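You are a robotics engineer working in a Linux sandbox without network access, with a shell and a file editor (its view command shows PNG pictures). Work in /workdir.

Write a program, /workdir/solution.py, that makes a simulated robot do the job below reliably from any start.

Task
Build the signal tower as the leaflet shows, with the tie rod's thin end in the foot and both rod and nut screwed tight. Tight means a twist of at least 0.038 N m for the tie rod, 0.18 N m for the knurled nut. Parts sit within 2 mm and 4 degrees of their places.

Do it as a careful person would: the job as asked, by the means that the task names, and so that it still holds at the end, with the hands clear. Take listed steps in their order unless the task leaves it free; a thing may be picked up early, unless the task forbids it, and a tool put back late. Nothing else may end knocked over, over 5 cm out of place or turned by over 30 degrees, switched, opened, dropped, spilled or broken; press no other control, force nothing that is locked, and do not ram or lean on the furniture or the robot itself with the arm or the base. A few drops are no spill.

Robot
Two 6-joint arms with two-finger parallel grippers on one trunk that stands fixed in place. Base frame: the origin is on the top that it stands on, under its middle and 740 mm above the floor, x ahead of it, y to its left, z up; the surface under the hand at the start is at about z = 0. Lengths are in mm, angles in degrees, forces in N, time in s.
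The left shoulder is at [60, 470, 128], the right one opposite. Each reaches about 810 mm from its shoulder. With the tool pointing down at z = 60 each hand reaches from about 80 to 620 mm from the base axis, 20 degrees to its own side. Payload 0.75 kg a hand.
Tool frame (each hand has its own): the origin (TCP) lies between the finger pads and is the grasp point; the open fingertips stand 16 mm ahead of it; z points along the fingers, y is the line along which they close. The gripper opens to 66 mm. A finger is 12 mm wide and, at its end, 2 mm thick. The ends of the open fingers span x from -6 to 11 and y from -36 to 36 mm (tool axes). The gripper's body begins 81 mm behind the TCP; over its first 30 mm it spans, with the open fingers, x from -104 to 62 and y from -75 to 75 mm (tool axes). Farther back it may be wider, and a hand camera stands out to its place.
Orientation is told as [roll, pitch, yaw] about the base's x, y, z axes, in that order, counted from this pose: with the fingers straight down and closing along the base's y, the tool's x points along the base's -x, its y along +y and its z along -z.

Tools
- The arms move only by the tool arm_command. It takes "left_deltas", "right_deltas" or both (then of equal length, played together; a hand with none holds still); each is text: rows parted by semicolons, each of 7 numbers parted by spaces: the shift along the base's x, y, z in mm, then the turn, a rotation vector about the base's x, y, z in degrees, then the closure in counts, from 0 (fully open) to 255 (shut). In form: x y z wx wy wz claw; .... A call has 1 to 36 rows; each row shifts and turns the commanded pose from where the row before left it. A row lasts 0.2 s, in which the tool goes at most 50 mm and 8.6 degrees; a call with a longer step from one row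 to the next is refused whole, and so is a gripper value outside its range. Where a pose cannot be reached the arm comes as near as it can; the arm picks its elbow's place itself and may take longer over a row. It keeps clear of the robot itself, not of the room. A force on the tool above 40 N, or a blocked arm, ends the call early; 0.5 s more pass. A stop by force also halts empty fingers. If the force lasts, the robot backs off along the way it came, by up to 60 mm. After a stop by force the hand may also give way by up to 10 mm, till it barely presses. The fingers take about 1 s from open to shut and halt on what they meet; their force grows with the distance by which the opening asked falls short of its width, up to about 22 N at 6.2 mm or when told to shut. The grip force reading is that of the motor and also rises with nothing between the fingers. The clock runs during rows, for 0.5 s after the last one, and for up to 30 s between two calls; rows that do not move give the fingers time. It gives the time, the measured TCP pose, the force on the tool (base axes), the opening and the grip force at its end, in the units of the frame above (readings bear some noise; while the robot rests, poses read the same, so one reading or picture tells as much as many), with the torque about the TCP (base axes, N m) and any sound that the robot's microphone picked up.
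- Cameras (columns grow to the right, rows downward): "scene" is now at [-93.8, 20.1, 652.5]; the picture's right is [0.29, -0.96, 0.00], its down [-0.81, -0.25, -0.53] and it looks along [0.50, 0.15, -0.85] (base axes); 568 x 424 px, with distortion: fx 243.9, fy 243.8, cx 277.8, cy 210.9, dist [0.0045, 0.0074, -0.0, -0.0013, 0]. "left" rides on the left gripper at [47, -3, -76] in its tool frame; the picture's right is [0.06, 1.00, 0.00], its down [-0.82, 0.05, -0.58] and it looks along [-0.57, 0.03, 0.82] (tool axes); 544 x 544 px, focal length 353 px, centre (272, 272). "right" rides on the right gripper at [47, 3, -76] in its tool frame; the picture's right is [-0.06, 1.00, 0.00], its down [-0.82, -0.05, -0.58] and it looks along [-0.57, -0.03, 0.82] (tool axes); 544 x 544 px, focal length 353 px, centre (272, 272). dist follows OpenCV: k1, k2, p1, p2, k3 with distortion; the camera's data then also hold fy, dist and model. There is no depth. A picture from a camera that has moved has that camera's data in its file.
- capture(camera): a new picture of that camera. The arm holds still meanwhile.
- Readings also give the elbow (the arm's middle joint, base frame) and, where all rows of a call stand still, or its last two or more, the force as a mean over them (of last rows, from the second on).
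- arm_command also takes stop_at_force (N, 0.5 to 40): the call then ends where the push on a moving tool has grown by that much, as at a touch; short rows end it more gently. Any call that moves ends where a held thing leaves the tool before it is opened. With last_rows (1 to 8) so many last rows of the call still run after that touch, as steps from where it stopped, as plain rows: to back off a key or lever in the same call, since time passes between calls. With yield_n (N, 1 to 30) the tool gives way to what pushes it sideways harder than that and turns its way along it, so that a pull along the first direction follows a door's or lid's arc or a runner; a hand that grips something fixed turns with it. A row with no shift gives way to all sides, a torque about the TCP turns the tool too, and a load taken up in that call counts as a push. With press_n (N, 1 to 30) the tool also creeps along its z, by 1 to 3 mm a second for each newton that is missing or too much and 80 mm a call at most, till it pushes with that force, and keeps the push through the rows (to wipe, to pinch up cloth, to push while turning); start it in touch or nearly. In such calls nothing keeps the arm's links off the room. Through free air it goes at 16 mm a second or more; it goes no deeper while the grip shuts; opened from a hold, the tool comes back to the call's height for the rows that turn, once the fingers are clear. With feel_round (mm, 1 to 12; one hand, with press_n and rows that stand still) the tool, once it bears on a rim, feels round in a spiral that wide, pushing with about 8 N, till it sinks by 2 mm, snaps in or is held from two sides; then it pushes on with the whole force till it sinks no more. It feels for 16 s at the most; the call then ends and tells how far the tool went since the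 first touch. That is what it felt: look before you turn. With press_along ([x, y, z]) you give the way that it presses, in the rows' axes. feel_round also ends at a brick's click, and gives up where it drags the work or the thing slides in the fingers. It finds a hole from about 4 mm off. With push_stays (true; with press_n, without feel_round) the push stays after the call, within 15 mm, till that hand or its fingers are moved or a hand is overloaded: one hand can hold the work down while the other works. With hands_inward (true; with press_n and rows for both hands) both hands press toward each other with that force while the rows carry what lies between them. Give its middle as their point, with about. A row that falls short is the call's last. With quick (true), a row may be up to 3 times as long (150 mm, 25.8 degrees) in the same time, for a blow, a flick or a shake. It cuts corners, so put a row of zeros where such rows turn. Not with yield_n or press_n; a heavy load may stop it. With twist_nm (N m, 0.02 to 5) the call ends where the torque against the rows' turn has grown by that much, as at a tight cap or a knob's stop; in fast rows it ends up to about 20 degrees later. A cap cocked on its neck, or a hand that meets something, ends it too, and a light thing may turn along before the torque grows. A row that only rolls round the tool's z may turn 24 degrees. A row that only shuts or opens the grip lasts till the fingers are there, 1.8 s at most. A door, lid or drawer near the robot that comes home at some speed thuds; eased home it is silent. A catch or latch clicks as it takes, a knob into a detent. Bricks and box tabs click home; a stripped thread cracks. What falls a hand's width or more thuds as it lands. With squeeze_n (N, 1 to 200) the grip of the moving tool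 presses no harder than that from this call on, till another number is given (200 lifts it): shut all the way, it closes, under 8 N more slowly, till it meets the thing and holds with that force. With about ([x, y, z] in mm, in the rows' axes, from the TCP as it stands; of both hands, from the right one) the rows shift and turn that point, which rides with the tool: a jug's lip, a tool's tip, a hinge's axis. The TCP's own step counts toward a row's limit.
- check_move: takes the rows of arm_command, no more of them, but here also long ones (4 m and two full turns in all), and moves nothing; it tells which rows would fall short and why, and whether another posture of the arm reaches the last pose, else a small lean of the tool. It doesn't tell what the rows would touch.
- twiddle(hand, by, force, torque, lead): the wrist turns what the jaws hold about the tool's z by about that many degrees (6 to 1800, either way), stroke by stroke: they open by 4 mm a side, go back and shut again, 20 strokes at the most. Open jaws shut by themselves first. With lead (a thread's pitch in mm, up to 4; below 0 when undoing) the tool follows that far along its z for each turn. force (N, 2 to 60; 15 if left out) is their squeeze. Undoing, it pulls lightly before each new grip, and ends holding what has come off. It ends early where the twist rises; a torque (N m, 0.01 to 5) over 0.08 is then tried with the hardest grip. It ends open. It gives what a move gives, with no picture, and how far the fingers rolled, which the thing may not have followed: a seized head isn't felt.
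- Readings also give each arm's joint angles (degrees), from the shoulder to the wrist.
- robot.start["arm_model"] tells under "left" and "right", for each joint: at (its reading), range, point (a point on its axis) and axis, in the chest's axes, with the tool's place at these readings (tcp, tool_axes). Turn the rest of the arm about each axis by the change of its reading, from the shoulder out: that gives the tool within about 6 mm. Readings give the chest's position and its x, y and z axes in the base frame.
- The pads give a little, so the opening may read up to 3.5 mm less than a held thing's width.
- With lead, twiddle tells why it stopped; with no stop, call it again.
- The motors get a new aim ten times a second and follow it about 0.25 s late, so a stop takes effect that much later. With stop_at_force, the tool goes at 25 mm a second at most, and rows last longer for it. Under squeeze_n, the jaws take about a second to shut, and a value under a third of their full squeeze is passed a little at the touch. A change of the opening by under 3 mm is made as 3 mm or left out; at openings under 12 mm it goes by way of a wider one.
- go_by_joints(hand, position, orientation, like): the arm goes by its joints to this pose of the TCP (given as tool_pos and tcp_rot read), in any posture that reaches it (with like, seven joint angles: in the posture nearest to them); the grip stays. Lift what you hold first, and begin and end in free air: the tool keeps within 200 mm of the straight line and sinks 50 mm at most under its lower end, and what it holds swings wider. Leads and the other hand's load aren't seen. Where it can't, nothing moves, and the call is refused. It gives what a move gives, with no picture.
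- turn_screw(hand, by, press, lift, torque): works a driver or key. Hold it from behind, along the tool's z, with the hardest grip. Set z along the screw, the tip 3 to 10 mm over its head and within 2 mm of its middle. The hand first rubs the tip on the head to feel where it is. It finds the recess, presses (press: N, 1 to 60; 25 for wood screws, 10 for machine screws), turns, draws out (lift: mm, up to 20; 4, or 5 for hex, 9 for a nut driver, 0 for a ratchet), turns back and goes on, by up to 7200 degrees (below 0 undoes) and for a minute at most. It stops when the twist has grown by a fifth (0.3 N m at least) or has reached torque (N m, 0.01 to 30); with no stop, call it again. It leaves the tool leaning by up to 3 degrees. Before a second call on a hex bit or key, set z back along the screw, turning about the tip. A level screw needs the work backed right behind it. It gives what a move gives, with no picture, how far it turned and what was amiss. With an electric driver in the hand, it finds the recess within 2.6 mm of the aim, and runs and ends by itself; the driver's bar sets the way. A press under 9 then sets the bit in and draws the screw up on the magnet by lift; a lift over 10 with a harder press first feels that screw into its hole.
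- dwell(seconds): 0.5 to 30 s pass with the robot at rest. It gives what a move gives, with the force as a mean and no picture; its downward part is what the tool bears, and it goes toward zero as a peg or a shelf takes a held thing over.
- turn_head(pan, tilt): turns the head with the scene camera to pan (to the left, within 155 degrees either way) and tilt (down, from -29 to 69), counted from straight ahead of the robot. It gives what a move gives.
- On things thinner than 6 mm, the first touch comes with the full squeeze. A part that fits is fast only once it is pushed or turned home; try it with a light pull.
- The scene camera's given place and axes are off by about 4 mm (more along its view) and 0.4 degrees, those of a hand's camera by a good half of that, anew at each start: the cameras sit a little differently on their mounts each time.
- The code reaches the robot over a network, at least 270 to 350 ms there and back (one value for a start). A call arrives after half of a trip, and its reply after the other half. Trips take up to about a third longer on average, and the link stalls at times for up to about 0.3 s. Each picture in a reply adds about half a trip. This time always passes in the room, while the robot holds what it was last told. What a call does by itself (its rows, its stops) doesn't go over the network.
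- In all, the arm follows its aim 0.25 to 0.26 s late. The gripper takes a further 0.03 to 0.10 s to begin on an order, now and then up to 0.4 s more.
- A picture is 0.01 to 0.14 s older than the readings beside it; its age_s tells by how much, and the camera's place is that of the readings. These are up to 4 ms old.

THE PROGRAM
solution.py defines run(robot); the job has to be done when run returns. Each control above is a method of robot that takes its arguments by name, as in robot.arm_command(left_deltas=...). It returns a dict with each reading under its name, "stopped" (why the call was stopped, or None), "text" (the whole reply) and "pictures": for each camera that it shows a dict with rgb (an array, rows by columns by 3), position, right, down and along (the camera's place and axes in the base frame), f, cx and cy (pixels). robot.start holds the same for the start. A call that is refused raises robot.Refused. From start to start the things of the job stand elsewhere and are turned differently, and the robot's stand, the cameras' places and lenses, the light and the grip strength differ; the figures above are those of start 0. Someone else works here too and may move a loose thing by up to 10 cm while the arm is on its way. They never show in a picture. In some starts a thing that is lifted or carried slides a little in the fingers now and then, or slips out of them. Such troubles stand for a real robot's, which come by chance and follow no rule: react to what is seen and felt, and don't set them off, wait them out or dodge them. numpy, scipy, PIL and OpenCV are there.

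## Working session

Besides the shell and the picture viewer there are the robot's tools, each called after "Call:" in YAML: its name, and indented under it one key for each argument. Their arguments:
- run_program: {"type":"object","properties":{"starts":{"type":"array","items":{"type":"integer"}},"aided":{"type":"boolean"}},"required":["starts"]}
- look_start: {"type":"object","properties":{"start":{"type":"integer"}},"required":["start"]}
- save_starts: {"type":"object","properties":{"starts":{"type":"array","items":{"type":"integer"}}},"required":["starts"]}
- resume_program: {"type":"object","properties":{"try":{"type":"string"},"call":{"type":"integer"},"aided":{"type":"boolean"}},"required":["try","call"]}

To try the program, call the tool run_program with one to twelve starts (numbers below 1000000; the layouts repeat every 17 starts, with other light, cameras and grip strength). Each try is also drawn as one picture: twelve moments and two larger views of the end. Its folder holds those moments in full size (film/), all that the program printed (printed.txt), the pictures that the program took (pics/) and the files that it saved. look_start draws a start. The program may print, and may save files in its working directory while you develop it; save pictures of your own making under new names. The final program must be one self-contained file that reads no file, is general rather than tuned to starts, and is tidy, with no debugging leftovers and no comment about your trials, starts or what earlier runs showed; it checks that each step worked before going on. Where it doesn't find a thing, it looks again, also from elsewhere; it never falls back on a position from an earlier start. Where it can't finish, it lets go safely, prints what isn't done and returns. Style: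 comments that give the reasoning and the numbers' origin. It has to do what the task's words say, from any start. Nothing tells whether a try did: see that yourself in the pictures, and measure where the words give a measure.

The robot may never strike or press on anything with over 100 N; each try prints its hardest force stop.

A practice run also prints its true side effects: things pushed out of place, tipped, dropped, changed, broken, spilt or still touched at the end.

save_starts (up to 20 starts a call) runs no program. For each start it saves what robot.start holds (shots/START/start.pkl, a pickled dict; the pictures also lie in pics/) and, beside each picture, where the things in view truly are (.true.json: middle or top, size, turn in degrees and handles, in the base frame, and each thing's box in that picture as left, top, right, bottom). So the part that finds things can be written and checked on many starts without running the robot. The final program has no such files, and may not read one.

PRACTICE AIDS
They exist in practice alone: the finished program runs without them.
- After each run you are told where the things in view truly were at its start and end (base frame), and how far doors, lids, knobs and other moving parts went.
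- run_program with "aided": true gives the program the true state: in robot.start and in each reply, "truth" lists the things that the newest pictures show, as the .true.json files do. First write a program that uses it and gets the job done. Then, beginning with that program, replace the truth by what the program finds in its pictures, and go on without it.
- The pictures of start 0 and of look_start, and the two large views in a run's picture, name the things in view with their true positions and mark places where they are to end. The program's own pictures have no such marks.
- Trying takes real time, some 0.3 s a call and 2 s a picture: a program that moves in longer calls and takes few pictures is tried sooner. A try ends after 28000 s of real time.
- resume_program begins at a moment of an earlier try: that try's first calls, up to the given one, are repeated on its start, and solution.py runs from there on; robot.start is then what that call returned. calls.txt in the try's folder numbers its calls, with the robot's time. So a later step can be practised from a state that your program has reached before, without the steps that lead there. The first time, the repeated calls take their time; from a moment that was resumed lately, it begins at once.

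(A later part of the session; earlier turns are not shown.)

```bash
cd /workdir; ls; wc -l src/*.py; cat src/10_base.py src/20_arm.py
```

```text
dev
pics
runs
shots
solution.py
src
start0
  113 src/10_base.py
  133 src/20_arm.py
  270 src/30_view.py
  137 src/35_kit.py
  160 src/37_find.py
  126 src/40_room.py
  253 src/50_robot.py
  188 src/60_survey.py
  347 src/70_job.py
 1727 total
"""Build the signal tower: tie rod, buzzer, five lamp tiers, cover and knurled nut.

The arms read several degrees off and the fits are a fraction of a millimetre, so the program
first calibrates each arm against the kit's board with its hand camera, then finds every part by
fitting its known outline to the pictures, and looks again before each grasp and each fit.

Lengths are in mm, angles in degrees. Poses are 4 x 4 matrices in the base frame.
"""
import collections
import copy
import functools
import itertools

import cv2
import numpy as np
from scipy.spatial.distance import cdist
from scipy.spatial.transform import Rotation
from hooks import trace, keep, mark  # dev

X, Y, Z = np.eye(3)


class Failed(Exception):
    """A step did not work; the text tells which."""


# ---------------------------------------------------------------------------------- geometry

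def norm(v):
    return np.linalg.norm(v, axis=-1)


def unit(v):
    return v / np.maximum(norm(v), 1e-12)[..., None]


def wrap(degrees):
    return (degrees + 180) % 360 - 180


def angle(a, b):
    return np.degrees(np.arccos(np.clip((unit(a) * unit(b)).sum(-1), -1, 1)))


def turn(axis, degrees):
    """Poses that turn about the x, y or z axis (0, 1, 2); degrees may be an array."""
    a = np.radians(degrees)
    i, j = (axis + 1) % 3, (axis + 2) % 3
    T = np.tile(np.eye(4), np.shape(a) + (1, 1))
    T[..., i, i] = T[..., j, j] = np.cos(a)
    T[..., j, i] = np.sin(a)
    T[..., i, j] = -np.sin(a)
    return T


def shift(p):
    T = np.tile(np.eye(4), np.shape(p)[:-1] + (1, 1))
    T[..., :3, 3] = p
    return T


def twist(v):
    """Poses from six numbers each: a shift and a rotation vector."""
    v = np.asarray(v, float)
    T = shift(v[..., :3])
    T[..., :3, :3] = Rotation.from_rotvec(v[..., 3:], degrees=True).as_matrix()
    return T


def untwist(T):
    return np.concatenate([T[..., :3, 3], Rotation.from_matrix(T[..., :3, :3]).as_rotvec(degrees=True)], -1)


def apply(T, points):
    return points @ np.swapaxes(T[..., :3, :3], -1, -2) + T[..., None, :3, 3]


def origin(T):
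    return T[..., :3, 3]


def axis_of(T):
    return T[..., :3, 2]


def along(point, direction):
    """A pose at the point with its z along the direction, turned no more than that takes."""
    w = np.cross(Z, direction)
    w = unit(w) if norm(w) > 1e-9 else X
    return twist(np.r_[point, w * angle(Z, direction)])


def between(A, B, steps):
    """The poses on the straight way from A to B, both included."""
    return A @ twist(np.linspace(0, 1, steps + 1)[:, None] * untwist(inv(A) @ B))


def circle(count):
    a = np.arange(count) * 2 * np.pi / count
    return np.c_[np.cos(a), np.sin(a), 0 * a]


def cylinder_hull(pose, radius, low, high):
    return apply(pose, np.r_[circle(24) * radius + low * Z, circle(24) * radius + high * Z])


def jacobian(function, x):
    """The function's value at x and its derivatives, by finite differences."""
    value = function(x)
    return value, np.stack([(function(x + d * 1e-3) - value) / 1e-3 for d in np.eye(len(x))], -1)


inv = np.linalg.inv


# ---------------------------------------------------------------------------------- the arms

# Links and joint ranges are those of robot.start["arm_model"].
SHOULDER = np.array([60.0, 470.0, 128.0])
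UPPER_ARM = np.array([59.55, 0.0, 300.0])
FOREARM, HAND = 300.0, 199.7
JOINT_MIN = np.array([-175, -104, 2, -175, -105, -175])
JOINT_MAX = np.array([175, 70, 178, 175, 126, 175])
POINTING_DOWN = turn(1, 180)                    # the pose from which orientations are counted

# What is unknown about an arm, with its expected size: six joint offsets, the shift and lean of
# its base (which also take up the scene camera's error) and the seat of its camera.
ARM_SPREAD = np.array([1.5, 1.5, 1.5, 3, 3, 3, 9, 9, 3, .3, .3, 2, 2, 2, .25, .25, .25])
PICTURE_SPREAD = np.array([.35, .35, .35, .06, .06, .06])     # what that model leaves unexplained


def chain(q):
    """Elbow, wrist and tool poses for joint angles q, seen from the shoulder."""
    elbow = turn(2, q[..., 0]) @ turn(1, q[..., 1]) @ shift(UPPER_ARM) @ turn(1, q[..., 2])
    wrist = elbow @ shift(Z * FOREARM) @ turn(2, q[..., 3]) @ turn(1, q[..., 4])
    return elbow, wrist, wrist @ turn(2, q[..., 5]) @ shift(Z * HAND)


def solve_chain(T):
    """Joint angles for tool poses seen from the shoulder; NaN out of reach.

    Elbow up and wrist bent one way only: between two such postures the joints can move straight
    without passing the wrist's singularity.
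    """
    w = origin(T) - axis_of(T) * HAND
    out, upper = np.hypot(w[..., 0], w[..., 1]), norm(UPPER_ARM)
    c = (norm(w) ** 2 - upper ** 2 - FOREARM ** 2) / (2 * upper * FOREARM)
    bend = np.arccos(np.where(np.abs(c) <= 1, c, np.nan))
    crank = np.arctan2(UPPER_ARM[0], UPPER_ARM[2])
    lean = np.arctan2(out, w[..., 2]) - np.arctan2(FOREARM * np.sin(bend), upper + FOREARM * c)
    q1, q2, q3 = np.degrees([np.arctan2(w[..., 1], w[..., 0]), lean - crank, bend + crank])
    W = turn(1, -q2 - q3) @ turn(2, -q1) @ T
    q4, q5, q6 = np.degrees([np.arctan2(W[..., 1, 2], W[..., 0, 2]), np.arccos(np.clip(W[..., 2, 2], -1, 1)),
                             np.arctan2(W[..., 2, 1], -W[..., 2, 0])])
    return np.stack([q1, q2, q3, q4, q5, q6], -1)


def sag_and_friction(q):
    """How far the joints rest from their command, and the half width of their dead band.

    Both grow with gravity's torque (N m, from the link masses of this kind of arm); the factors
    are fitted to the difference between commanded and read angles.
    """
    elbow, wrist, tool = chain(q)
    masses = [(0.8, origin(elbow) * 0.65), (0.73, origin(elbow) + axis_of(elbow) * 186),
              (0.71, origin(wrist) + axis_of(wrist) * 92)]

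    def torque(pivot, about, carried):
        return sum(9.81e-3 * m * (np.cross(p - pivot, -Z) * about).sum(-1) for m, p in carried)

    shoulder_t = torque(0, elbow[..., :3, 1], masses)
    elbow_t = torque(origin(elbow), elbow[..., :3, 1], masses[1:])
    roll_t = torque(origin(wrist), axis_of(elbow), masses[2:])
    one = np.ones_like(roll_t)
    sag = np.stack([0 * one, 0.18 * shoulder_t, 0.17 * elbow_t, 1.2 * roll_t, 0 * one, 0 * one], -1)
    band = np.stack([0.32 * one, 0.14 + 0.08 * np.abs(shoulder_t), 0.11 * elbow_t, 0.12 * one, 0.05 * one, 0.2 * one], -1)
    return sag, band


class Arm:
    """One arm: where its readings put the tool, and where the tool truly is."""

    def __init__(self, name):
        self.name = name
        self.side = 1 if name == "left" else -1
        self.nominal_base = shift(SHOULDER * [1, self.side, 1])
        # The hand camera's seat (columns: right, down, along) as its pictures' data give it.
        right, ahead = unit(np.array([[0.06 * self.side, 0.9982, 0], [-0.5738, 0.0345 * self.side, 0.8183]]))
        self.nominal_seat = shift([47.0, -2.85 * self.side, -75.7])
        self.nominal_seat[:3, :3] = np.c_[right, unit(np.cross(ahead, right)), unit(ahead - right * (ahead @ right))]
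        self.errors = np.zeros(len(ARM_SPREAD))
        self.covariance = np.diag(ARM_SPREAD ** 2)
        self.sightings = []
        self.q = self.command = self.gap = None
        self.command_known = False
        self.claw = 0
        self.load = None                        # the part it holds, posed in the tool frame

    def base(self, errors):
        return self.nominal_base @ twist(np.r_[errors[6:11], 0])

    def links(self, q):
        return [self.base(self.errors) @ T for T in chain(q + self.errors[:6])]

    def tool(self, q=None):
        return self.links(self.q if q is None else q)[2]

    def seat(self, errors=None):
        return self.nominal_seat @ twist((self.errors if errors is None else errors)[11:])

    def camera(self, q, errors):
        return self.base(errors) @ chain(q + errors[:6])[2] @ self.seat(errors)

    def joints(self, T):
        """The readings at which the tool truly stands at T."""
        return wrap(solve_chain(inv(self.base(self.errors)) @ T) - self.errors[:6])

    def read_joints(self, T):
        """The joint angles behind a pose as the robot reports it."""
        return solve_chain(inv(self.nominal_base) @ T)

    def resting(self, q):
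        """The command under which the arm rests at q, with each joint in the middle of its dead band."""
        return self.nominal_base @ chain(q - sag_and_friction(q)[0])[2]

    def expect_camera(self, q):
        """The camera's pose at q and that pose's covariance, in the camera's axes."""
        T = self.camera(q, self.errors)
        _, J = jacobian(lambda e: untwist(inv(T) @ self.camera(q, e)), self.errors)
        return T, J @ self.covariance @ J.T + np.diag(PICTURE_SPREAD ** 2)

    def learn(self, q, seen, information):
        """Add a picture whose camera pose was measured, and refit the errors to all of them."""
        information = np.linalg.solve(np.eye(6) + information * PICTURE_SPREAD ** 2, information)
        values, vectors = np.linalg.eigh((information + information.T) / 2)
        self.sightings.append((q, inv(seen), (vectors * np.sqrt(np.maximum(values, 0))).T))
        qs, back, roots = map(np.array, zip(*self.sightings))
        for _ in range(4):
            r, J = jacobian(lambda e: (roots @ untwist(back @ self.camera(qs, e))[..., None])[..., 0], self.errors)
            H, g = np.diag(ARM_SPREAD ** -2), self.errors / ARM_SPREAD ** 2
            # A picture that disagrees with the rest by more than chance (6 degrees of freedom) counts less.
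            left = r - J @ np.linalg.solve(H + np.einsum("nij,nik->jk", J, J), g + np.einsum("nij,ni->j", J, r))
            weight = 1 / (1 + (left ** 2).sum(1) / 12)
            H = H + np.einsum("n,nij,nik->jk", weight, J, J)
            self.errors = self.errors - np.linalg.solve(H, g + np.einsum("n,nij,ni->j", weight, J, r))
        self.covariance = inv(H)
```

```bash
cd /workdir; cat src/50_robot.py
```

```text
# ---------------------------------------------------------------------------------- moving and looking

# Points whose hull hides what a finger hides in its own camera's picture; y counts from its pad.
FINGER_OUTLINE = np.array([(9, 0, 18), (-3, 0, 18), (-12, -1, -60), (-13, -1, -74), (26, -1, -40), (26, 45, -55), (-13, 45, -74)])


def tool_pose(point, heading, lean):
    """The tool at a point, leaning from straight down: its camera on top for lean > 0, below for
    lean < 0. The hand's back lies toward the heading for lean > 0. Arguments may be arrays."""
    return shift(point) @ turn(2, heading) @ turn(1, lean) @ POINTING_DOWN


def claw_for(gap):
    return int(round(255 * (1 - gap / 66)))


class Workplace:
    """The robot with what it knows about itself and about the room."""

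    def __init__(self, robot):
        self.robot = robot
        self.rng = np.random.default_rng(0)
        self.arms = [Arm("left"), Arm("right")]
        self.room = Room()
        self.landmark = None                # the foot, as long as nothing has touched it
        self.hint = None                    # where to look first for a part that is missing
        self.casts = {camera: colour_cast(picture) for camera, picture in robot.start["pictures"].items()}
        self.read(robot.start)
        self.open_views = {arm: self.hand_view(arm, robot.start["pictures"][arm.name]) for arm in self.arms}

    def read(self, reply):
        self.reply = reply
        for arm in self.arms:
            T = shift(np.array(reply[arm.name + "_tool_pos"], float))
            T[:3, :3] = Rotation.from_euler("xyz", reply[arm.name + "_tcp_rot"], degrees=True).as_matrix()
            arm.q = arm.read_joints(T @ POINTING_DOWN)
            arm.gap = reply[arm.name + "_finger_gap"]
        return reply

    def other(self, arm):
        return self.arms[arm is self.arms[0]]

    # ---- free space

    def clearance(self, arm, qs, gap=None, ignore=(), above=-np.inf):
        """The least distance of the arm from anything else, for each posture: with its load, or empty at a gap.

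        With above, all up to that height counts as taken: a part may lie where it was not seen.
        """
        load = shape_balls(*arm.load) if arm.load and gap is None else None
        centres, radii = arm_balls(arm, qs, gap or arm.gap, load)
        least = (np.minimum(self.room.distance(centres, ignore), centres[..., 2] - above) - radii).min(-1)
        if "arm" not in ignore:
            other = self.other(arm)
            theirs, their_radii = arm_balls(other, other.q, other.gap)
            for k in np.flatnonzero(cdist(centres[:, -9], theirs).min(1) < 450):
                least[k] = min(least[k], (cdist(centres[k], theirs) - radii[:, None] - their_radii).min())
        # The arm's own base is a block about 110 mm in radius, up to a little over the shoulder.
        own = centres[..., :-8, :] - origin(arm.nominal_base)
        return np.minimum(least, (np.maximum(norm(own[..., :2]) - 110, own[..., 2] - 40) - radii[:-8]).min(-1))

    def rate(self, arm, paths, gap, ignore=()):
        """The worth of each path of tool poses (paths, steps, 4, 4) for an open hand; -inf where it cannot be gone."""
        qs = arm.joints(paths)
        ease, worth = comfort(qs).min(1), np.full(len(paths), -np.inf)
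        fit = (ease > 3) & (np.abs(np.diff(qs, axis=1)).max((1, 2)) < 60)
        if fit.any():
            qs = qs[fit]
            room = self.clearance(arm, qs, gap, ("arm", "floor", *ignore)).min(1)
            centres, radii = arm_balls(arm, qs, gap)
            height = (centres[..., 2] - radii - floor(self.room.board, centres)).min((1, 2))
            way = norm((qs[:, 0] - arm.q) * JOINT_SWEEP)
            value = np.minimum(ease[fit], 25) + 2 * np.minimum(room, 18) + 3 * np.minimum(height, 4) - way / 12
            worth[fit] = np.where((room > 2.5) & (height > 0), value, -np.inf)
        return worth

    # ---- motion

    def command_joints(self, arm, q):
        """Set the commanded pose outright, so that it is known again; q must be near and in free air."""
        T = arm.resting(q)
        rpy = Rotation.from_matrix((T @ inv(POINTING_DOWN))[:3, :3]).as_euler("xyz", degrees=True)
        like = np.insert(q * [-arm.side, 1, 1, -arm.side, 1, -arm.side], 2, 0)     # the left arm counts three joints backward
        self.read(self.robot.go_by_joints(hand=arm.name, position=origin(T).tolist(), orientation=rpy.tolist(), like=like.tolist()))
        arm.command, arm.command_known = T, True

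    def send(self, arm, poses, claw=None, **options):
        """Command nominal poses, a row each, and then the claw; returns why the robot stopped early, or None."""
        step = untwist(inv(arm.command) @ poses[0])
        lead_in = between(arm.command, poses[0], int(max(norm(step[:3]) / 45, norm(step[3:]) / 8)) + 1)[1:-1]
        steps = [(T, arm.claw) for T in [*lead_in, *poses]] + ([] if claw is None else [(poses[-1], claw)])
        for first in range(0, len(steps), 36):
            rows = []
            for T, arm.claw in steps[first:first + 36]:
                row = np.r_[origin(T) - origin(arm.command), untwist(T @ inv(arm.command))[3:]]
                rows.append(" ".join(f"{v:.4f}" for v in row) + f" {arm.claw}")
                arm.command = T
            reply = self.read(self.robot.arm_command(**{arm.name + "_deltas": ";".join(rows)}, **options))
            if reply["stopped"]:
                # A stop leaves the command somewhere in the dead band round the pose reached.
                arm.command, arm.command_known = arm.resting(arm.q), False
            if arm.load and arm.gap < 1.4 * arm.load.shape.radius:
                arm.load, self.hint = None, origin(arm.tool())
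                raise Failed("the part slipped out of the fingers")
            if reply["stopped"]:
                return reply["stopped"]
        return None

    def follow(self, arm, qs, pace=40.0, **options):
        """Move through a dense line of postures at up to pace mm a row, easing in and out.

        Each joint is commanded ahead by its sag and by its dead band in the way it is going.
        """
        tools = chain(qs)[2]
        steps = untwist(inv(tools[:-1]) @ tools[1:])
        # Rows may turn by 8.6 degrees; a margin is left for the lead that is added below.
        cost = np.maximum(norm(steps[:, :3]) / pace, np.maximum(norm(steps[:, 3:]), np.abs(np.diff(qs, axis=0)).max(1)) / 7)
        travelled = np.r_[0, np.cumsum(cost + 1e-6)]
        speeds = np.ones(int(travelled[-1] - 0.8) + 3 if travelled[-1] > 0.8 else 2)
        speeds[[0, -1]] = 0.4
        marks = np.r_[0, np.cumsum(speeds)] / speeds.sum() * travelled[-1]
        qs = np.stack([np.interp(marks, travelled, column) for column in qs.T], 1)
        sag, band = sag_and_friction(qs)
        # A joint at rest keeps its lead; one that rests with more than the usual lead needs that much.
        lead, aims = arm.read_joints(arm.command) - arm.q + sag[0], []
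        for k in range(1, len(qs)):
            way = np.sign(qs[k] - qs[k - 1]) * (np.abs(qs[k] - qs[k - 1]) > 0.005)
            needed = np.clip(way * lead, band[k], band[k] + 0.6) if np.abs(qs[k] - qs[0]).max() < 8 else band[k]
            lead = np.where(way == 0, lead, way * needed)
            aims.append(qs[k] - sag[k] + lead)
        return self.send(arm, arm.nominal_base @ chain(np.array(aims))[2], **options)

    def travel(self, arm, q, ignore=()):
        """Go to a posture through free air.

        Over a long way the robot's command drifts from the sum of the rows, so it is set anew at the end.
        """
        if not arm.command_known:
            self.command_joints(arm, arm.q)
        route = find_route(arm.q, q, lambda qs: self.clearance(arm, qs, ignore=ignore, above=45), self.rng)
        if route is None:
            raise Failed(f"no free way for the {arm.name} arm")
        for corner in route:
            stop = self.follow(arm, joint_line(arm.q, corner, 1.0))
            if stop:
                raise Failed(f"the {arm.name} arm was stopped on its way: {stop}")
        self.command_joints(arm, q)

    def straight(self, arm, T, pace=20.0, **options):
        """Move the tool straight to T; returns why it stopped early, or None."""
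        qs = arm.joints(between(arm.tool(), T, 30))
        if np.isnan(qs).any():
            raise Failed(f"the {arm.name} arm does not reach")
        return self.follow(arm, qs, pace, **options)

    def settle(self, arm, point, target, tolerance, height_tolerance=1.5, tries=8):
        """Bring a point of the tool frame to the target, by the three big joints alone.

        The wrist's joints stick and then jump by half a degree, so they are left at rest; so is
        any big joint that need not move. Returns the error left.
        """
        def place(q):
            return apply(arm.tool(np.r_[q, arm.q[3:]]), point[None])[0]

        for attempt in range(tries + 1):
            now, J = jacobian(place, arm.q[:3])
            error = target - now
            if attempt == tries or norm(error[:2]) < tolerance and abs(error[2]) < height_tolerance:
                return error
            scale = 1 / np.array([tolerance, tolerance, height_tolerance])
            options = []
            for used in ([0], [1], [2], [0, 1], [0, 2], [1, 2], [0, 1, 2]):
                step = np.zeros(6)
                step[used] = np.linalg.lstsq(J[:, used] * scale[:, None], error * scale, rcond=None)[0]
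                # A joint that moves comes to rest some 0.08 degrees off.
                cost = (((error - J @ step[:3]) * scale) ** 2).sum() + ((0.08 * J[:, used] * scale[:, None]) ** 2).sum()
                options.append((cost, step))
            self.follow(arm, np.array([arm.q, arm.q + min(options, key=lambda o: o[0])[1]]), 10)

    def grip(self, arm, gap):
        """Open the fingers to a gap, or shut them with gap 0; returns the opening reached."""
        if claw_for(gap) != arm.claw:
            self.send(arm, [arm.resting(arm.q)], claw_for(gap))
        return arm.gap

    def park(self, arm):
        """Fold the arm up at its own side, out of the cameras' and the other arm's way."""
        q = np.array([-5 * arm.side, -25, 115, 0, 70, np.clip(arm.q[5], -120, 120)])
        if np.abs(q - arm.q).max() > 5:
            self.travel(arm, q)

    # ---- pictures

    def hand_view(self, arm, picture):
        """A hand camera's view, placed by the arm's model, with the fingers left out."""
        view = View(picture, self.casts[arm.name])
        view.q = arm.q
        view.pose = arm.camera(view.q, arm.errors)
        for side in (-1, 1):
            view.hide(apply(arm.tool(view.q), (FINGER_OUTLINE + Y * arm.gap / 2) * [1, side, 1]))
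        view.free = cv2.erode(view.free, np.ones((7, 7), np.uint8))
        return view

    def look(self, arm):
        """A picture of the hand's camera; where it shows the board, it also refines the arm's model."""
        self.read(self.robot.dwell(seconds=0.5))            # the joints creep on for a moment after a move
        view = self.hand_view(arm, self.robot.capture(camera=arm.name)["pictures"][arm.name])
        other = self.other(arm)
        centres, radii = arm_balls(other, other.q, other.gap)
        for group in (slice(0, -8), slice(-9, -2)):          # its hand, its forearm
            view.hide((centres[group, None] + (radii[group, None, None] + 8) * np.r_[np.eye(3), -np.eye(3)]).reshape(-1, 3))
        background = view.copy()
        for name, (pose, radius, low, high) in self.room.things.items():
            if self.landmark is None or name not in TOWER:
                background.hide(cylinder_hull(pose, radius + 2, low, high))
        if arm.load:
            background.hide(arm.load.shape.hull(arm.tool() @ arm.load.pose, 3))
        sighting = register(background, arm.expect_camera(view.q)[1], self.room.board, self.landmark, self.rng)
        view.registered = sighting is not None
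        if view.registered:
            arm.learn(view.q, *sighting)
            view.pose = arm.camera(view.q, arm.errors)
        return view

    def viewpoints(self, arm, targets, near, far, slant):
        """Free postures whose camera looks at one of the targets from within slant degrees of straight above."""
        count, draw = len(targets), self.rng.uniform
        cameras = (shift(targets) @ turn(2, draw(0, 360, count)) @ turn(1, 180 - slant * draw(0, 1, count) ** 0.5)
                   @ turn(2, draw(0, 360, count)) @ shift(-Z * draw(near, far, (count, 1))))
        qs = arm.joints(cameras @ inv(arm.seat()))
        qs = qs[comfort(qs) > 6]
        return qs[self.clearance(arm, qs, above=45) > 30]

    def watch(self, points, weights, near=240, far=340, slant=30):
        """Take the hand-camera picture that shows the most of the weighted points for the least travel."""
        options = []
        for arm in self.arms:
            if not arm.load:
                qs = self.viewpoints(arm, self.rng.choice(points, 500, p=weights / weights.sum()), near, far, slant)
                shown = self.open_views[arm].shows(points, arm.camera(qs, arm.errors))
                for pose, radius, low, high in (self.room.things[name] for name in ("post", *TOWER) if name in self.room.things):
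                    shown &= ~behind(points, origin(arm.camera(qs, arm.errors)), pose, radius, high)
                worth = shown @ weights / weights.sum() * (1 - norm((qs - arm.q) * JOINT_SWEEP) / 600)
                options += [(w, arm, q) for w, q in zip(worth, qs)]
        if not options:
            raise Failed("no hand is free to look")
        _, arm, q = max(options, key=lambda option: option[0])
        self.park(self.other(arm))
        self.grip(arm, 66)
        self.travel(arm, q)
        return self.look(arm)
```

```bash
cd /workdir; cat src/70_job.py
```

```text
# ---------------------------------------------------------------------------------- the job

HEADINGS = np.arange(0, 360, 5.0)
# Grasps as (height on the part, lean from its axis, how far the TCP stays back), the best first.
# The hand comes from the side so that the rod can rise through the part past the camera, and
# takes the low parts with its fingertips to keep them off the board.
GRASPS = {ROD: [(102, 62, 7), (102, 75, 10), (102, 90, 14.5)],
          TIER: [(22, 47, 0), (22, 42, 0), (22, 52, 0), (24, 32, 2), (24, 20, 4), (22, 62, 0)],
          COVER: [(12, 40, 10), (12, 30, 10), (12, 18, 10), (11, 55, 10)],
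          NUT: [(12.5, 40, 10), (12.5, 30, 10), (12.5, 18, 10), (11, 55, 8)]}
GRASPS[BUZZER] = GRASPS[TIER]
HOVER = 60.0                                    # from this high the camera measures a part before the grasp


def opening(shape):
    """A gap that leaves 8 mm or more on either side of a part."""
    return min(66, 2 * shape.radius + (22 if shape is ROD else 17))


def grasp_path(grasps):
    """The way down to each grasp, square to the line along which the fingers close."""
    y = grasps[:, :3, 1]
    return shift(unit(Z - y * y[:, 2:])[:, None] * np.array([[HOVER], [HOVER / 2], [0]])) @ grasps[:, None]


def squared(pose):
    """A held part's pose in the tool frame, spun about its own axis until its y lies along the tool's."""
    return pose @ turn(2, np.degrees(np.arctan2(-pose[1, 0], pose[1, 1])))


class Job(Survey):

    # ---- taking a part

    def plan_grasp(self, name, part, to_fit):
        """The best arm and grasp path for a part, or None; to_fit asks for a grasp in which it can go on the tower."""
        shape, plans = part.shape, []
        any_grasps = [(shape.height / 2, lean, 12) for lean in range(-165, 181, 15)]
        for rank, (height, lean, back) in enumerate(GRASPS[shape] if to_fit else any_grasps):
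            grasps = tool_pose(Z * height, HEADINGS, lean) @ shift(-Z * back)
            paths = grasp_path(part.pose @ grasps)
            # A part that is to be put down again is best taken with the hand leaning by 45 degrees.
            handicap = 8 * rank if to_fit else np.abs(angle(axis_of(paths[:, 0]), -Z) - 45) / 1.5
            for arm in self.arms:
                worth = self.rate(arm, paths, opening(shape), (name,)) - handicap
                plans.append((worth.max(), arm, paths[worth.argmax()], inv(grasps[0])))
        for worth, arm, path, held in sorted(plans, key=lambda plan: -plan[0]):
            if worth > -np.inf and (not to_fit or self.plan_fitting(arm, name, held) is not None):
                return arm, path
        return None

    def fetch(self, name):
        """Take a part in a grasp in which it can go on the tower; returns the arm."""
        confirmed = False
        for _ in range(10):
            self.search(name)
            plan = self.plan_grasp(name, self.parts[name], True)
            to_fit, plan = plan is not None, plan or self.plan_grasp(name, self.parts[name], False)
            if plan is None:                                # its pose may have been misjudged
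                self.forget(name)
                continue
            arm, path = plan
            off = untwist(inv(arm.tool()) @ path[0])
            if confirmed and norm(off[:3]) < 25 and norm(off[3:]) < 20:
                self.take(arm, name, path)
                if to_fit:
                    return arm
                self.put_down(arm, name)
                confirmed = False
            else:
                self.park(self.other(arm))
                self.grip(arm, opening(SHAPES[name]))
                self.travel(arm, arm.joints(path[0]))
                confirmed = self.confirm(name, self.look(arm))
        raise Failed(f"the {name} could not be taken")

    def take(self, arm, name, path):
        """Go down a grasp path, shut the fingers on the part and lift it."""
        shape, pose = self.parts[name]
        try:
            self.straight(arm, path[1])
            if self.straight(arm, path[2], 8, stop_at_force=20):
                raise Failed(f"the hand met something on its way down to the {name}")
            error = self.settle(arm, np.zeros(3), origin(path[2]), 1.5, 1.0)
            gap = self.grip(arm, 0)
            trace("take", name, error, gap, arm.q)  # dev
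            # The pads give by up to 3.5 mm.
            if not -4.5 < gap - 2 * shape.radius < 2:
                raise Failed(f"the fingers shut to {gap:.0f} mm at the {name}")
        except Failed:
            self.grip(arm, opening(shape))
            self.straight(arm, path[0])
            raise
        finally:
            self.forget(name)
        # The pads have centred the part and set it square to them.
        held = inv(arm.tool()) @ pose
        arm.load = Part(shape, squared(along(origin(held) * [1, 0, 1], axis_of(held) * [1, 0, 1])))
        self.straight(arm, shift(Z * (HOVER + 10)) @ arm.tool())

    def put_down(self, arm, name):
        """Put the held part where there is room and where it can be taken to fit it: upright, or else on its side."""
        shape, held = arm.load.shape, self.see_load(arm, self.look(arm))
        spots = GRID[::10, ::10].reshape(-1, 3)
        spots = spots[off_board(self.room.board, spots) < -45]
        # About 370 mm from its shoulder an arm can come from all sides.
        worth = np.minimum(self.room.distance(spots, ("floor",)), 110) - np.abs(norm(spots - origin(arm.nominal_base)) - 380) / 4
        for lean, spot in itertools.product((0, -90, 90), spots[np.argsort(-worth)[:12:2]]):
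            middle = np.r_[spot[:2], BOARD_TOP + (shape.radius if lean else shape.height / 2)]
            poses = shift(middle) @ turn(2, HEADINGS[::3]) @ turn(1, lean) @ shift(-Z * shape.height / 2)
            paths = grasp_path(poses @ inv(held))
            worth = self.rate(arm, paths, opening(shape))
            for k in np.argsort(-worth)[:4]:
                if worth[k] > -np.inf and self.plan_grasp(name, Part(shape, poses[k]), True):
                    self.travel(arm, arm.joints(paths[k, 0]))
                    self.straight(arm, shift(Z * 8) @ paths[k, 2])
                    self.straight(arm, shift(-Z) @ paths[k, 2], 3)
                    arm.load = None
                    self.grip(arm, opening(shape))
                    self.straight(arm, paths[k, 0])
                    self.note(name, poses[k], None)
                    return
        raise Failed(f"there is no place to put the {name} down")

    def see_load(self, arm, view):
        """Measure how the held part sits in the fingers, where it may have slid; returns its pose in the tool frame."""
        shape, held = arm.load
        tool, whole = arm.tool(view.q), view.copy()
        whole.free[:] = 1                                   # the part is in front of the fingers
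        pose, score = fit_shape(shape, tool @ held, [whole], [2, 1, 2, 3])
        if score < 0.6:
            # It can only slide between the pads and swing about the line through them.
            swung = tool @ turn(1, np.arange(-30, 31, 5.0)) @ held
            pose, score = max((pose, score), *locate(shape, swung, whole, 12, [2, 1, 2, 3]), key=lambda fit: fit[1])
        trace("held", round(score, 2), untwist(inv(held) @ inv(tool) @ pose))  # dev
        if score > 0.35:
            arm.load = Part(shape, squared(inv(tool) @ pose))
        return arm.load.pose

    # ---- fitting it

    def plan_fitting(self, arm, name, held):
        """The best heading from which the arm can fit a part held like this, or None.

        It first holds the part beyond the rod, to see both, and leaves toward the hand's back.
        """
        shape = SHAPES[name]
        top, end = (HOLE + 30, HOLE - 3) if shape is ROD else (ROD_TOP + 10, SEATS[name] + 5 * (shape is NUT))
        places = [(-(shape.radius + 18) * (shape is not ROD), 0, top), *np.linspace(Z * top, Z * end, 6), (55, 0, end + 3)]
        paths = self.tower @ turn(2, HEADINGS)[:, None] @ shift(np.array(places)) @ inv(held)
        worth = self.rate(arm, paths, opening(shape), (name,))
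        return HEADINGS[worth.argmax()] if worth.max() > -np.inf else None

    def holding_at(self, arm, tower, heading, height, out=0.0):
        """The tool's pose with the held part's underside at a height on the tower, or that far out toward the hand."""
        return tower @ turn(2, heading) @ shift([out, 0, height]) @ inv(arm.load.pose)

    def release(self, arm, name, heading):
        """Let go of a part that is on the tower and draw the hand back."""
        arm.load = None
        self.built.append(name)
        self.set_tower(origin(self.tower))
        self.grip(arm, opening(SHAPES[name]))
        self.straight(arm, shift(turn(2, heading)[:3, 0] * 55 + Z * 3) @ arm.tool())

    def watch_hole(self, holder, heading):
        """Bring the free hand's camera to see the foot's hole from the side of the hand that holds the rod."""
        arm, hole = self.other(holder), origin(self.tower) + Z * HOLE
        qs = self.viewpoints(arm, np.tile(hole + Z * 15, (3000, 1)), 160, 220, 58)
        cameras = arm.camera(qs, arm.errors)
        # The higher the hole lies in the picture, the less the fingers hide of the foot.
        across = np.abs(unit(origin(cameras) - hole) @ turn(2, heading)[:3, 1])
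        self.grip(arm, 66)
        self.travel(arm, qs[np.argmax(across - norm((qs - arm.q) * JOINT_SWEEP) / 1000)])

    def see_rod_tip(self, arm):
        """Measure the held rod with both cameras, each against the foot; returns the way from its tip to the hole."""
        views = [self.look(self.other(arm)), self.look(arm)]
        tool = arm.tool(views[1].q)
        for k, view in enumerate(views):
            around = view.copy()
            around.hide(ROD.hull(tool @ arm.load.pose, 1))
            foot, score = (self.see_tower(around, 110), 1) if k == 0 else fit_shape(FOOT, self.tower, [around], [2, 2, 0.5, 0.02])
            if foot is None:
                raise Failed("the foot was not where it had been")
            view.pose = shift(apply(self.tower, Z[None] * HOLE)[0] - apply(foot, Z[None] * HOLE)[0]) @ view.pose
            trace("  foot", score, origin(foot) - origin(self.tower))  # dev
        keep(self, views, "tip")  # dev
        pose, score = fit_shape(ROD, tool @ arm.load.pose, views, [2, 2, 2, 2], (8, 5, 3, 2))
        trace("  rod", round(score, 2), untwist(inv(tool @ arm.load.pose) @ pose), "tip", origin(pose) - origin(self.tower) - Z * HOLE)  # dev
        arm.load = Part(ROD, squared(inv(tool) @ pose))
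        return origin(self.tower) + Z * HOLE - origin(pose)

    def insert_rod(self, arm, heading):
        """Stand the rod's thin end in the foot's hole."""
        self.travel(arm, arm.joints(self.holding_at(arm, self.tower, heading, HOLE + 30)))
        self.watch_hole(arm, heading)
        self.see_rod_tip(arm)
        for _ in range(4):
            self.straight(arm, self.holding_at(arm, self.tower, heading, HOLE + 10), 8)
            for _ in range(3):
                self.settle(arm, origin(arm.load.pose), origin(self.tower) + Z * (HOLE + 4), 0.5)
                if norm(self.see_rod_tip(arm)[:2]) < 1:
                    break
            # The tip sinks 2.6 mm before its thread meets the foot's; the rest is the soft arm's push.
            self.straight(arm, shift(-Z * 11) @ arm.tool(), 3)
            way = self.see_rod_tip(arm)
            if norm(way[:2]) < 1.3:
                self.release(arm, "rod", heading)
                self.park(self.other(arm))
                return
        self.straight(arm, self.holding_at(arm, self.tower, heading, HOLE + 30), 8)
        raise Failed("the rod's tip did not find the hole")

    def thread(self, arm, name, heading):
        """Lower a part over the rod onto the one below, or the nut onto the rod's thread."""
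        shape = SHAPES[name]
        self.travel(arm, arm.joints(self.holding_at(arm, self.tower, heading, ROD_TOP + 10, -shape.radius - 18)))
        view = self.look(arm)
        keep(self, [view], name + "_over")  # dev
        view.hide(shape.hull(arm.tool(view.q) @ self.see_load(arm, view), 1))
        tower = self.see_tower(view)
        if tower is None:
            raise Failed("the tower was not where it had been")

        def lower_to(height, pace, **options):
            """Returns by how much the part stays above that height."""
            stop = self.straight(arm, self.holding_at(arm, tower, heading, height), pace, **options)
            lag = origin(inv(tower) @ arm.tool() @ arm.load.pose) - Z * height
            trace("lower", round(height), lag, self.reply[arm.name + "_wrist_force"], stop)  # dev
            return lag[2]

        lower_to(ROD_TOP + 10, 15)
        lower_to(ROD_TOP + 3, 5)
        error = self.settle(arm, origin(arm.load.pose), apply(tower, Z[None] * (ROD_TOP + 3))[0], 0.6 if shape is NUT else 1.2)
        trace('settled', error)  # dev
        # The nut goes 6.6 mm down before its thread meets the rod's.
        entered = lower_to(ROD_TOP - 7, 2) < 3.5 if shape is NUT else lower_to(ROD_TOP - 10, 3) < 5.5
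        if entered and shape is not NUT:
            entered = lower_to(SEATS[name] + 8, 10, stop_at_force=20) < 6 and lower_to(SEATS[name] - 3, 4) < 7
        if not entered:
            lower_to(ROD_TOP + 10, 10)
            raise Failed(f"the {name} did not go down the rod")
        self.release(arm, name, heading)
        view = self.look(arm)
        keep(self, [view], name + "_after")  # dev
        self.see_tower(view)

    def mount(self, name):
        if name not in self.built:
            arm = next((arm for arm in self.arms if arm.load), None) or self.fetch(name)
            heading = self.plan_fitting(arm, name, arm.load.pose)
            if heading is None:
                self.put_down(arm, name)
                raise Failed(f"the {name} has slid too far in the fingers")
            if name == "rod":
                self.insert_rod(arm, heading)
            else:
                self.thread(arm, name, heading)

    # ---- screwing

    def roll(self, arm, angles, gap=None, **options):
        """Turn the wrist's last joint through the angles, all other joints at rest; then set the gap."""
        poses = arm.command @ turn(2, np.array(angles, float) - arm.read_joints(arm.command)[5])
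        return self.send(arm, poses, None if gap is None else claw_for(gap), **options)

    def stroke(self, arm, name, steps, twist_nm):
        """Take a new grip and turn clockwise by the steps; returns the turn made, and whether the twist ended it."""
        shape, start = SHAPES[name], -sum(steps) / 2
        self.roll(arm, [arm.q[5]], 2 * shape.radius + 11)
        self.roll(arm, np.linspace(arm.q[5], start, int(abs(arm.q[5] - start) / 22) + 2)[1:], 0)
        if not -4.5 < arm.gap - 2 * shape.radius < 2:
            raise Failed(f"the fingers shut to {arm.gap:.0f} mm at the {name}")
        before = arm.q[5]
        stop = self.roll(arm, start + np.cumsum([0, *steps]), twist_nm=twist_nm)
        trace("stroke", name, round(arm.q[5] - before), arm.gap, origin(inv(self.tower) @ arm.tool()), self.reply[arm.name + "_moment"][2], stop and stop[:60])  # dev
        return arm.q[5] - before, stop is not None

    def screw(self, name):
        """Turn the rod or the nut from straight above until it is tight."""
        height, seated, tight = SCREWS[name]
        arm = min(self.arms, key=lambda arm: norm(origin(arm.nominal_base) - origin(self.tower)))
        shoulder = origin(arm.nominal_base) - origin(self.tower)
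        heading = np.degrees(np.arctan2(shoulder[1], shoulder[0])) + 180

        def above(tower, up=0.0, out=0.0):
            return tower @ tool_pose(Z * (height + up), heading, 0) @ shift(X * out)

        # So high up the arm is almost stretched; it comes in sideways from its shoulder's side.
        self.park(self.other(arm))
        self.grip(arm, 40)
        self.travel(arm, arm.joints(above(self.tower, 12, 50)))
        view = self.look(arm)
        keep(self, [view], name + "_screw")  # dev
        tower = self.see_tower(view)
        if tower is None:
            raise Failed("the tower was not where it had been")
        try:
            self.straight(arm, above(tower, 8), 10)
            self.straight(arm, above(tower), 5)
            self.settle(arm, np.zeros(3), origin(above(tower)), 0.7)
            self.grip(arm, 2 * SHAPES[name].radius + 11)
            turned = 0
            while turned < 3200:
                step, stopped = self.stroke(arm, name, [6, 6, 12] + [23] * 12, seated)
                turned += max(step, 60)
                if stopped and any(self.stroke(arm, name, [4] * 10, tight)[1] for _ in range(2)):
                    return
            raise Failed(f"the {name} did not get tight")
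        finally:
            self.grip(arm, 40)
            self.roll(arm, np.linspace(arm.q[5], arm.joints(above(tower))[5], 10))
            self.straight(arm, above(tower, 8), 5)
            self.straight(arm, above(tower, 12, 55))

    # ---- the whole

    def persist(self, step, *arguments):
        """Do a step, trying again from the state that a failure leaves."""
        for attempt in range(6):
            try:
                return step(*arguments)
            except (Failed, self.robot.Refused) as why:
                if attempt == 5:
                    raise
                print(f"Trying again: {why}")
                for arm in self.arms:
                    arm.command_known = False

    def build(self):
        for name in SHAPES:
            if name not in self.done:
                self.persist(self.mount, name)
                if name in SCREWS:
                    self.persist(self.screw, name)
                self.done.append(name)
                mark(self, name)  # dev
        for arm in self.arms:
            self.park(arm)


# Where the TCP grips above the foot's underside, the twist (N m) that tells that the thread has
# run down, and the twist that counts as tight: a little over what the task asks.
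SCREWS = {"rod": (HOLE + 165, 0.03, 0.04), "nut": (SEATS["nut"] + 22.5, 0.06, 0.205)}
```

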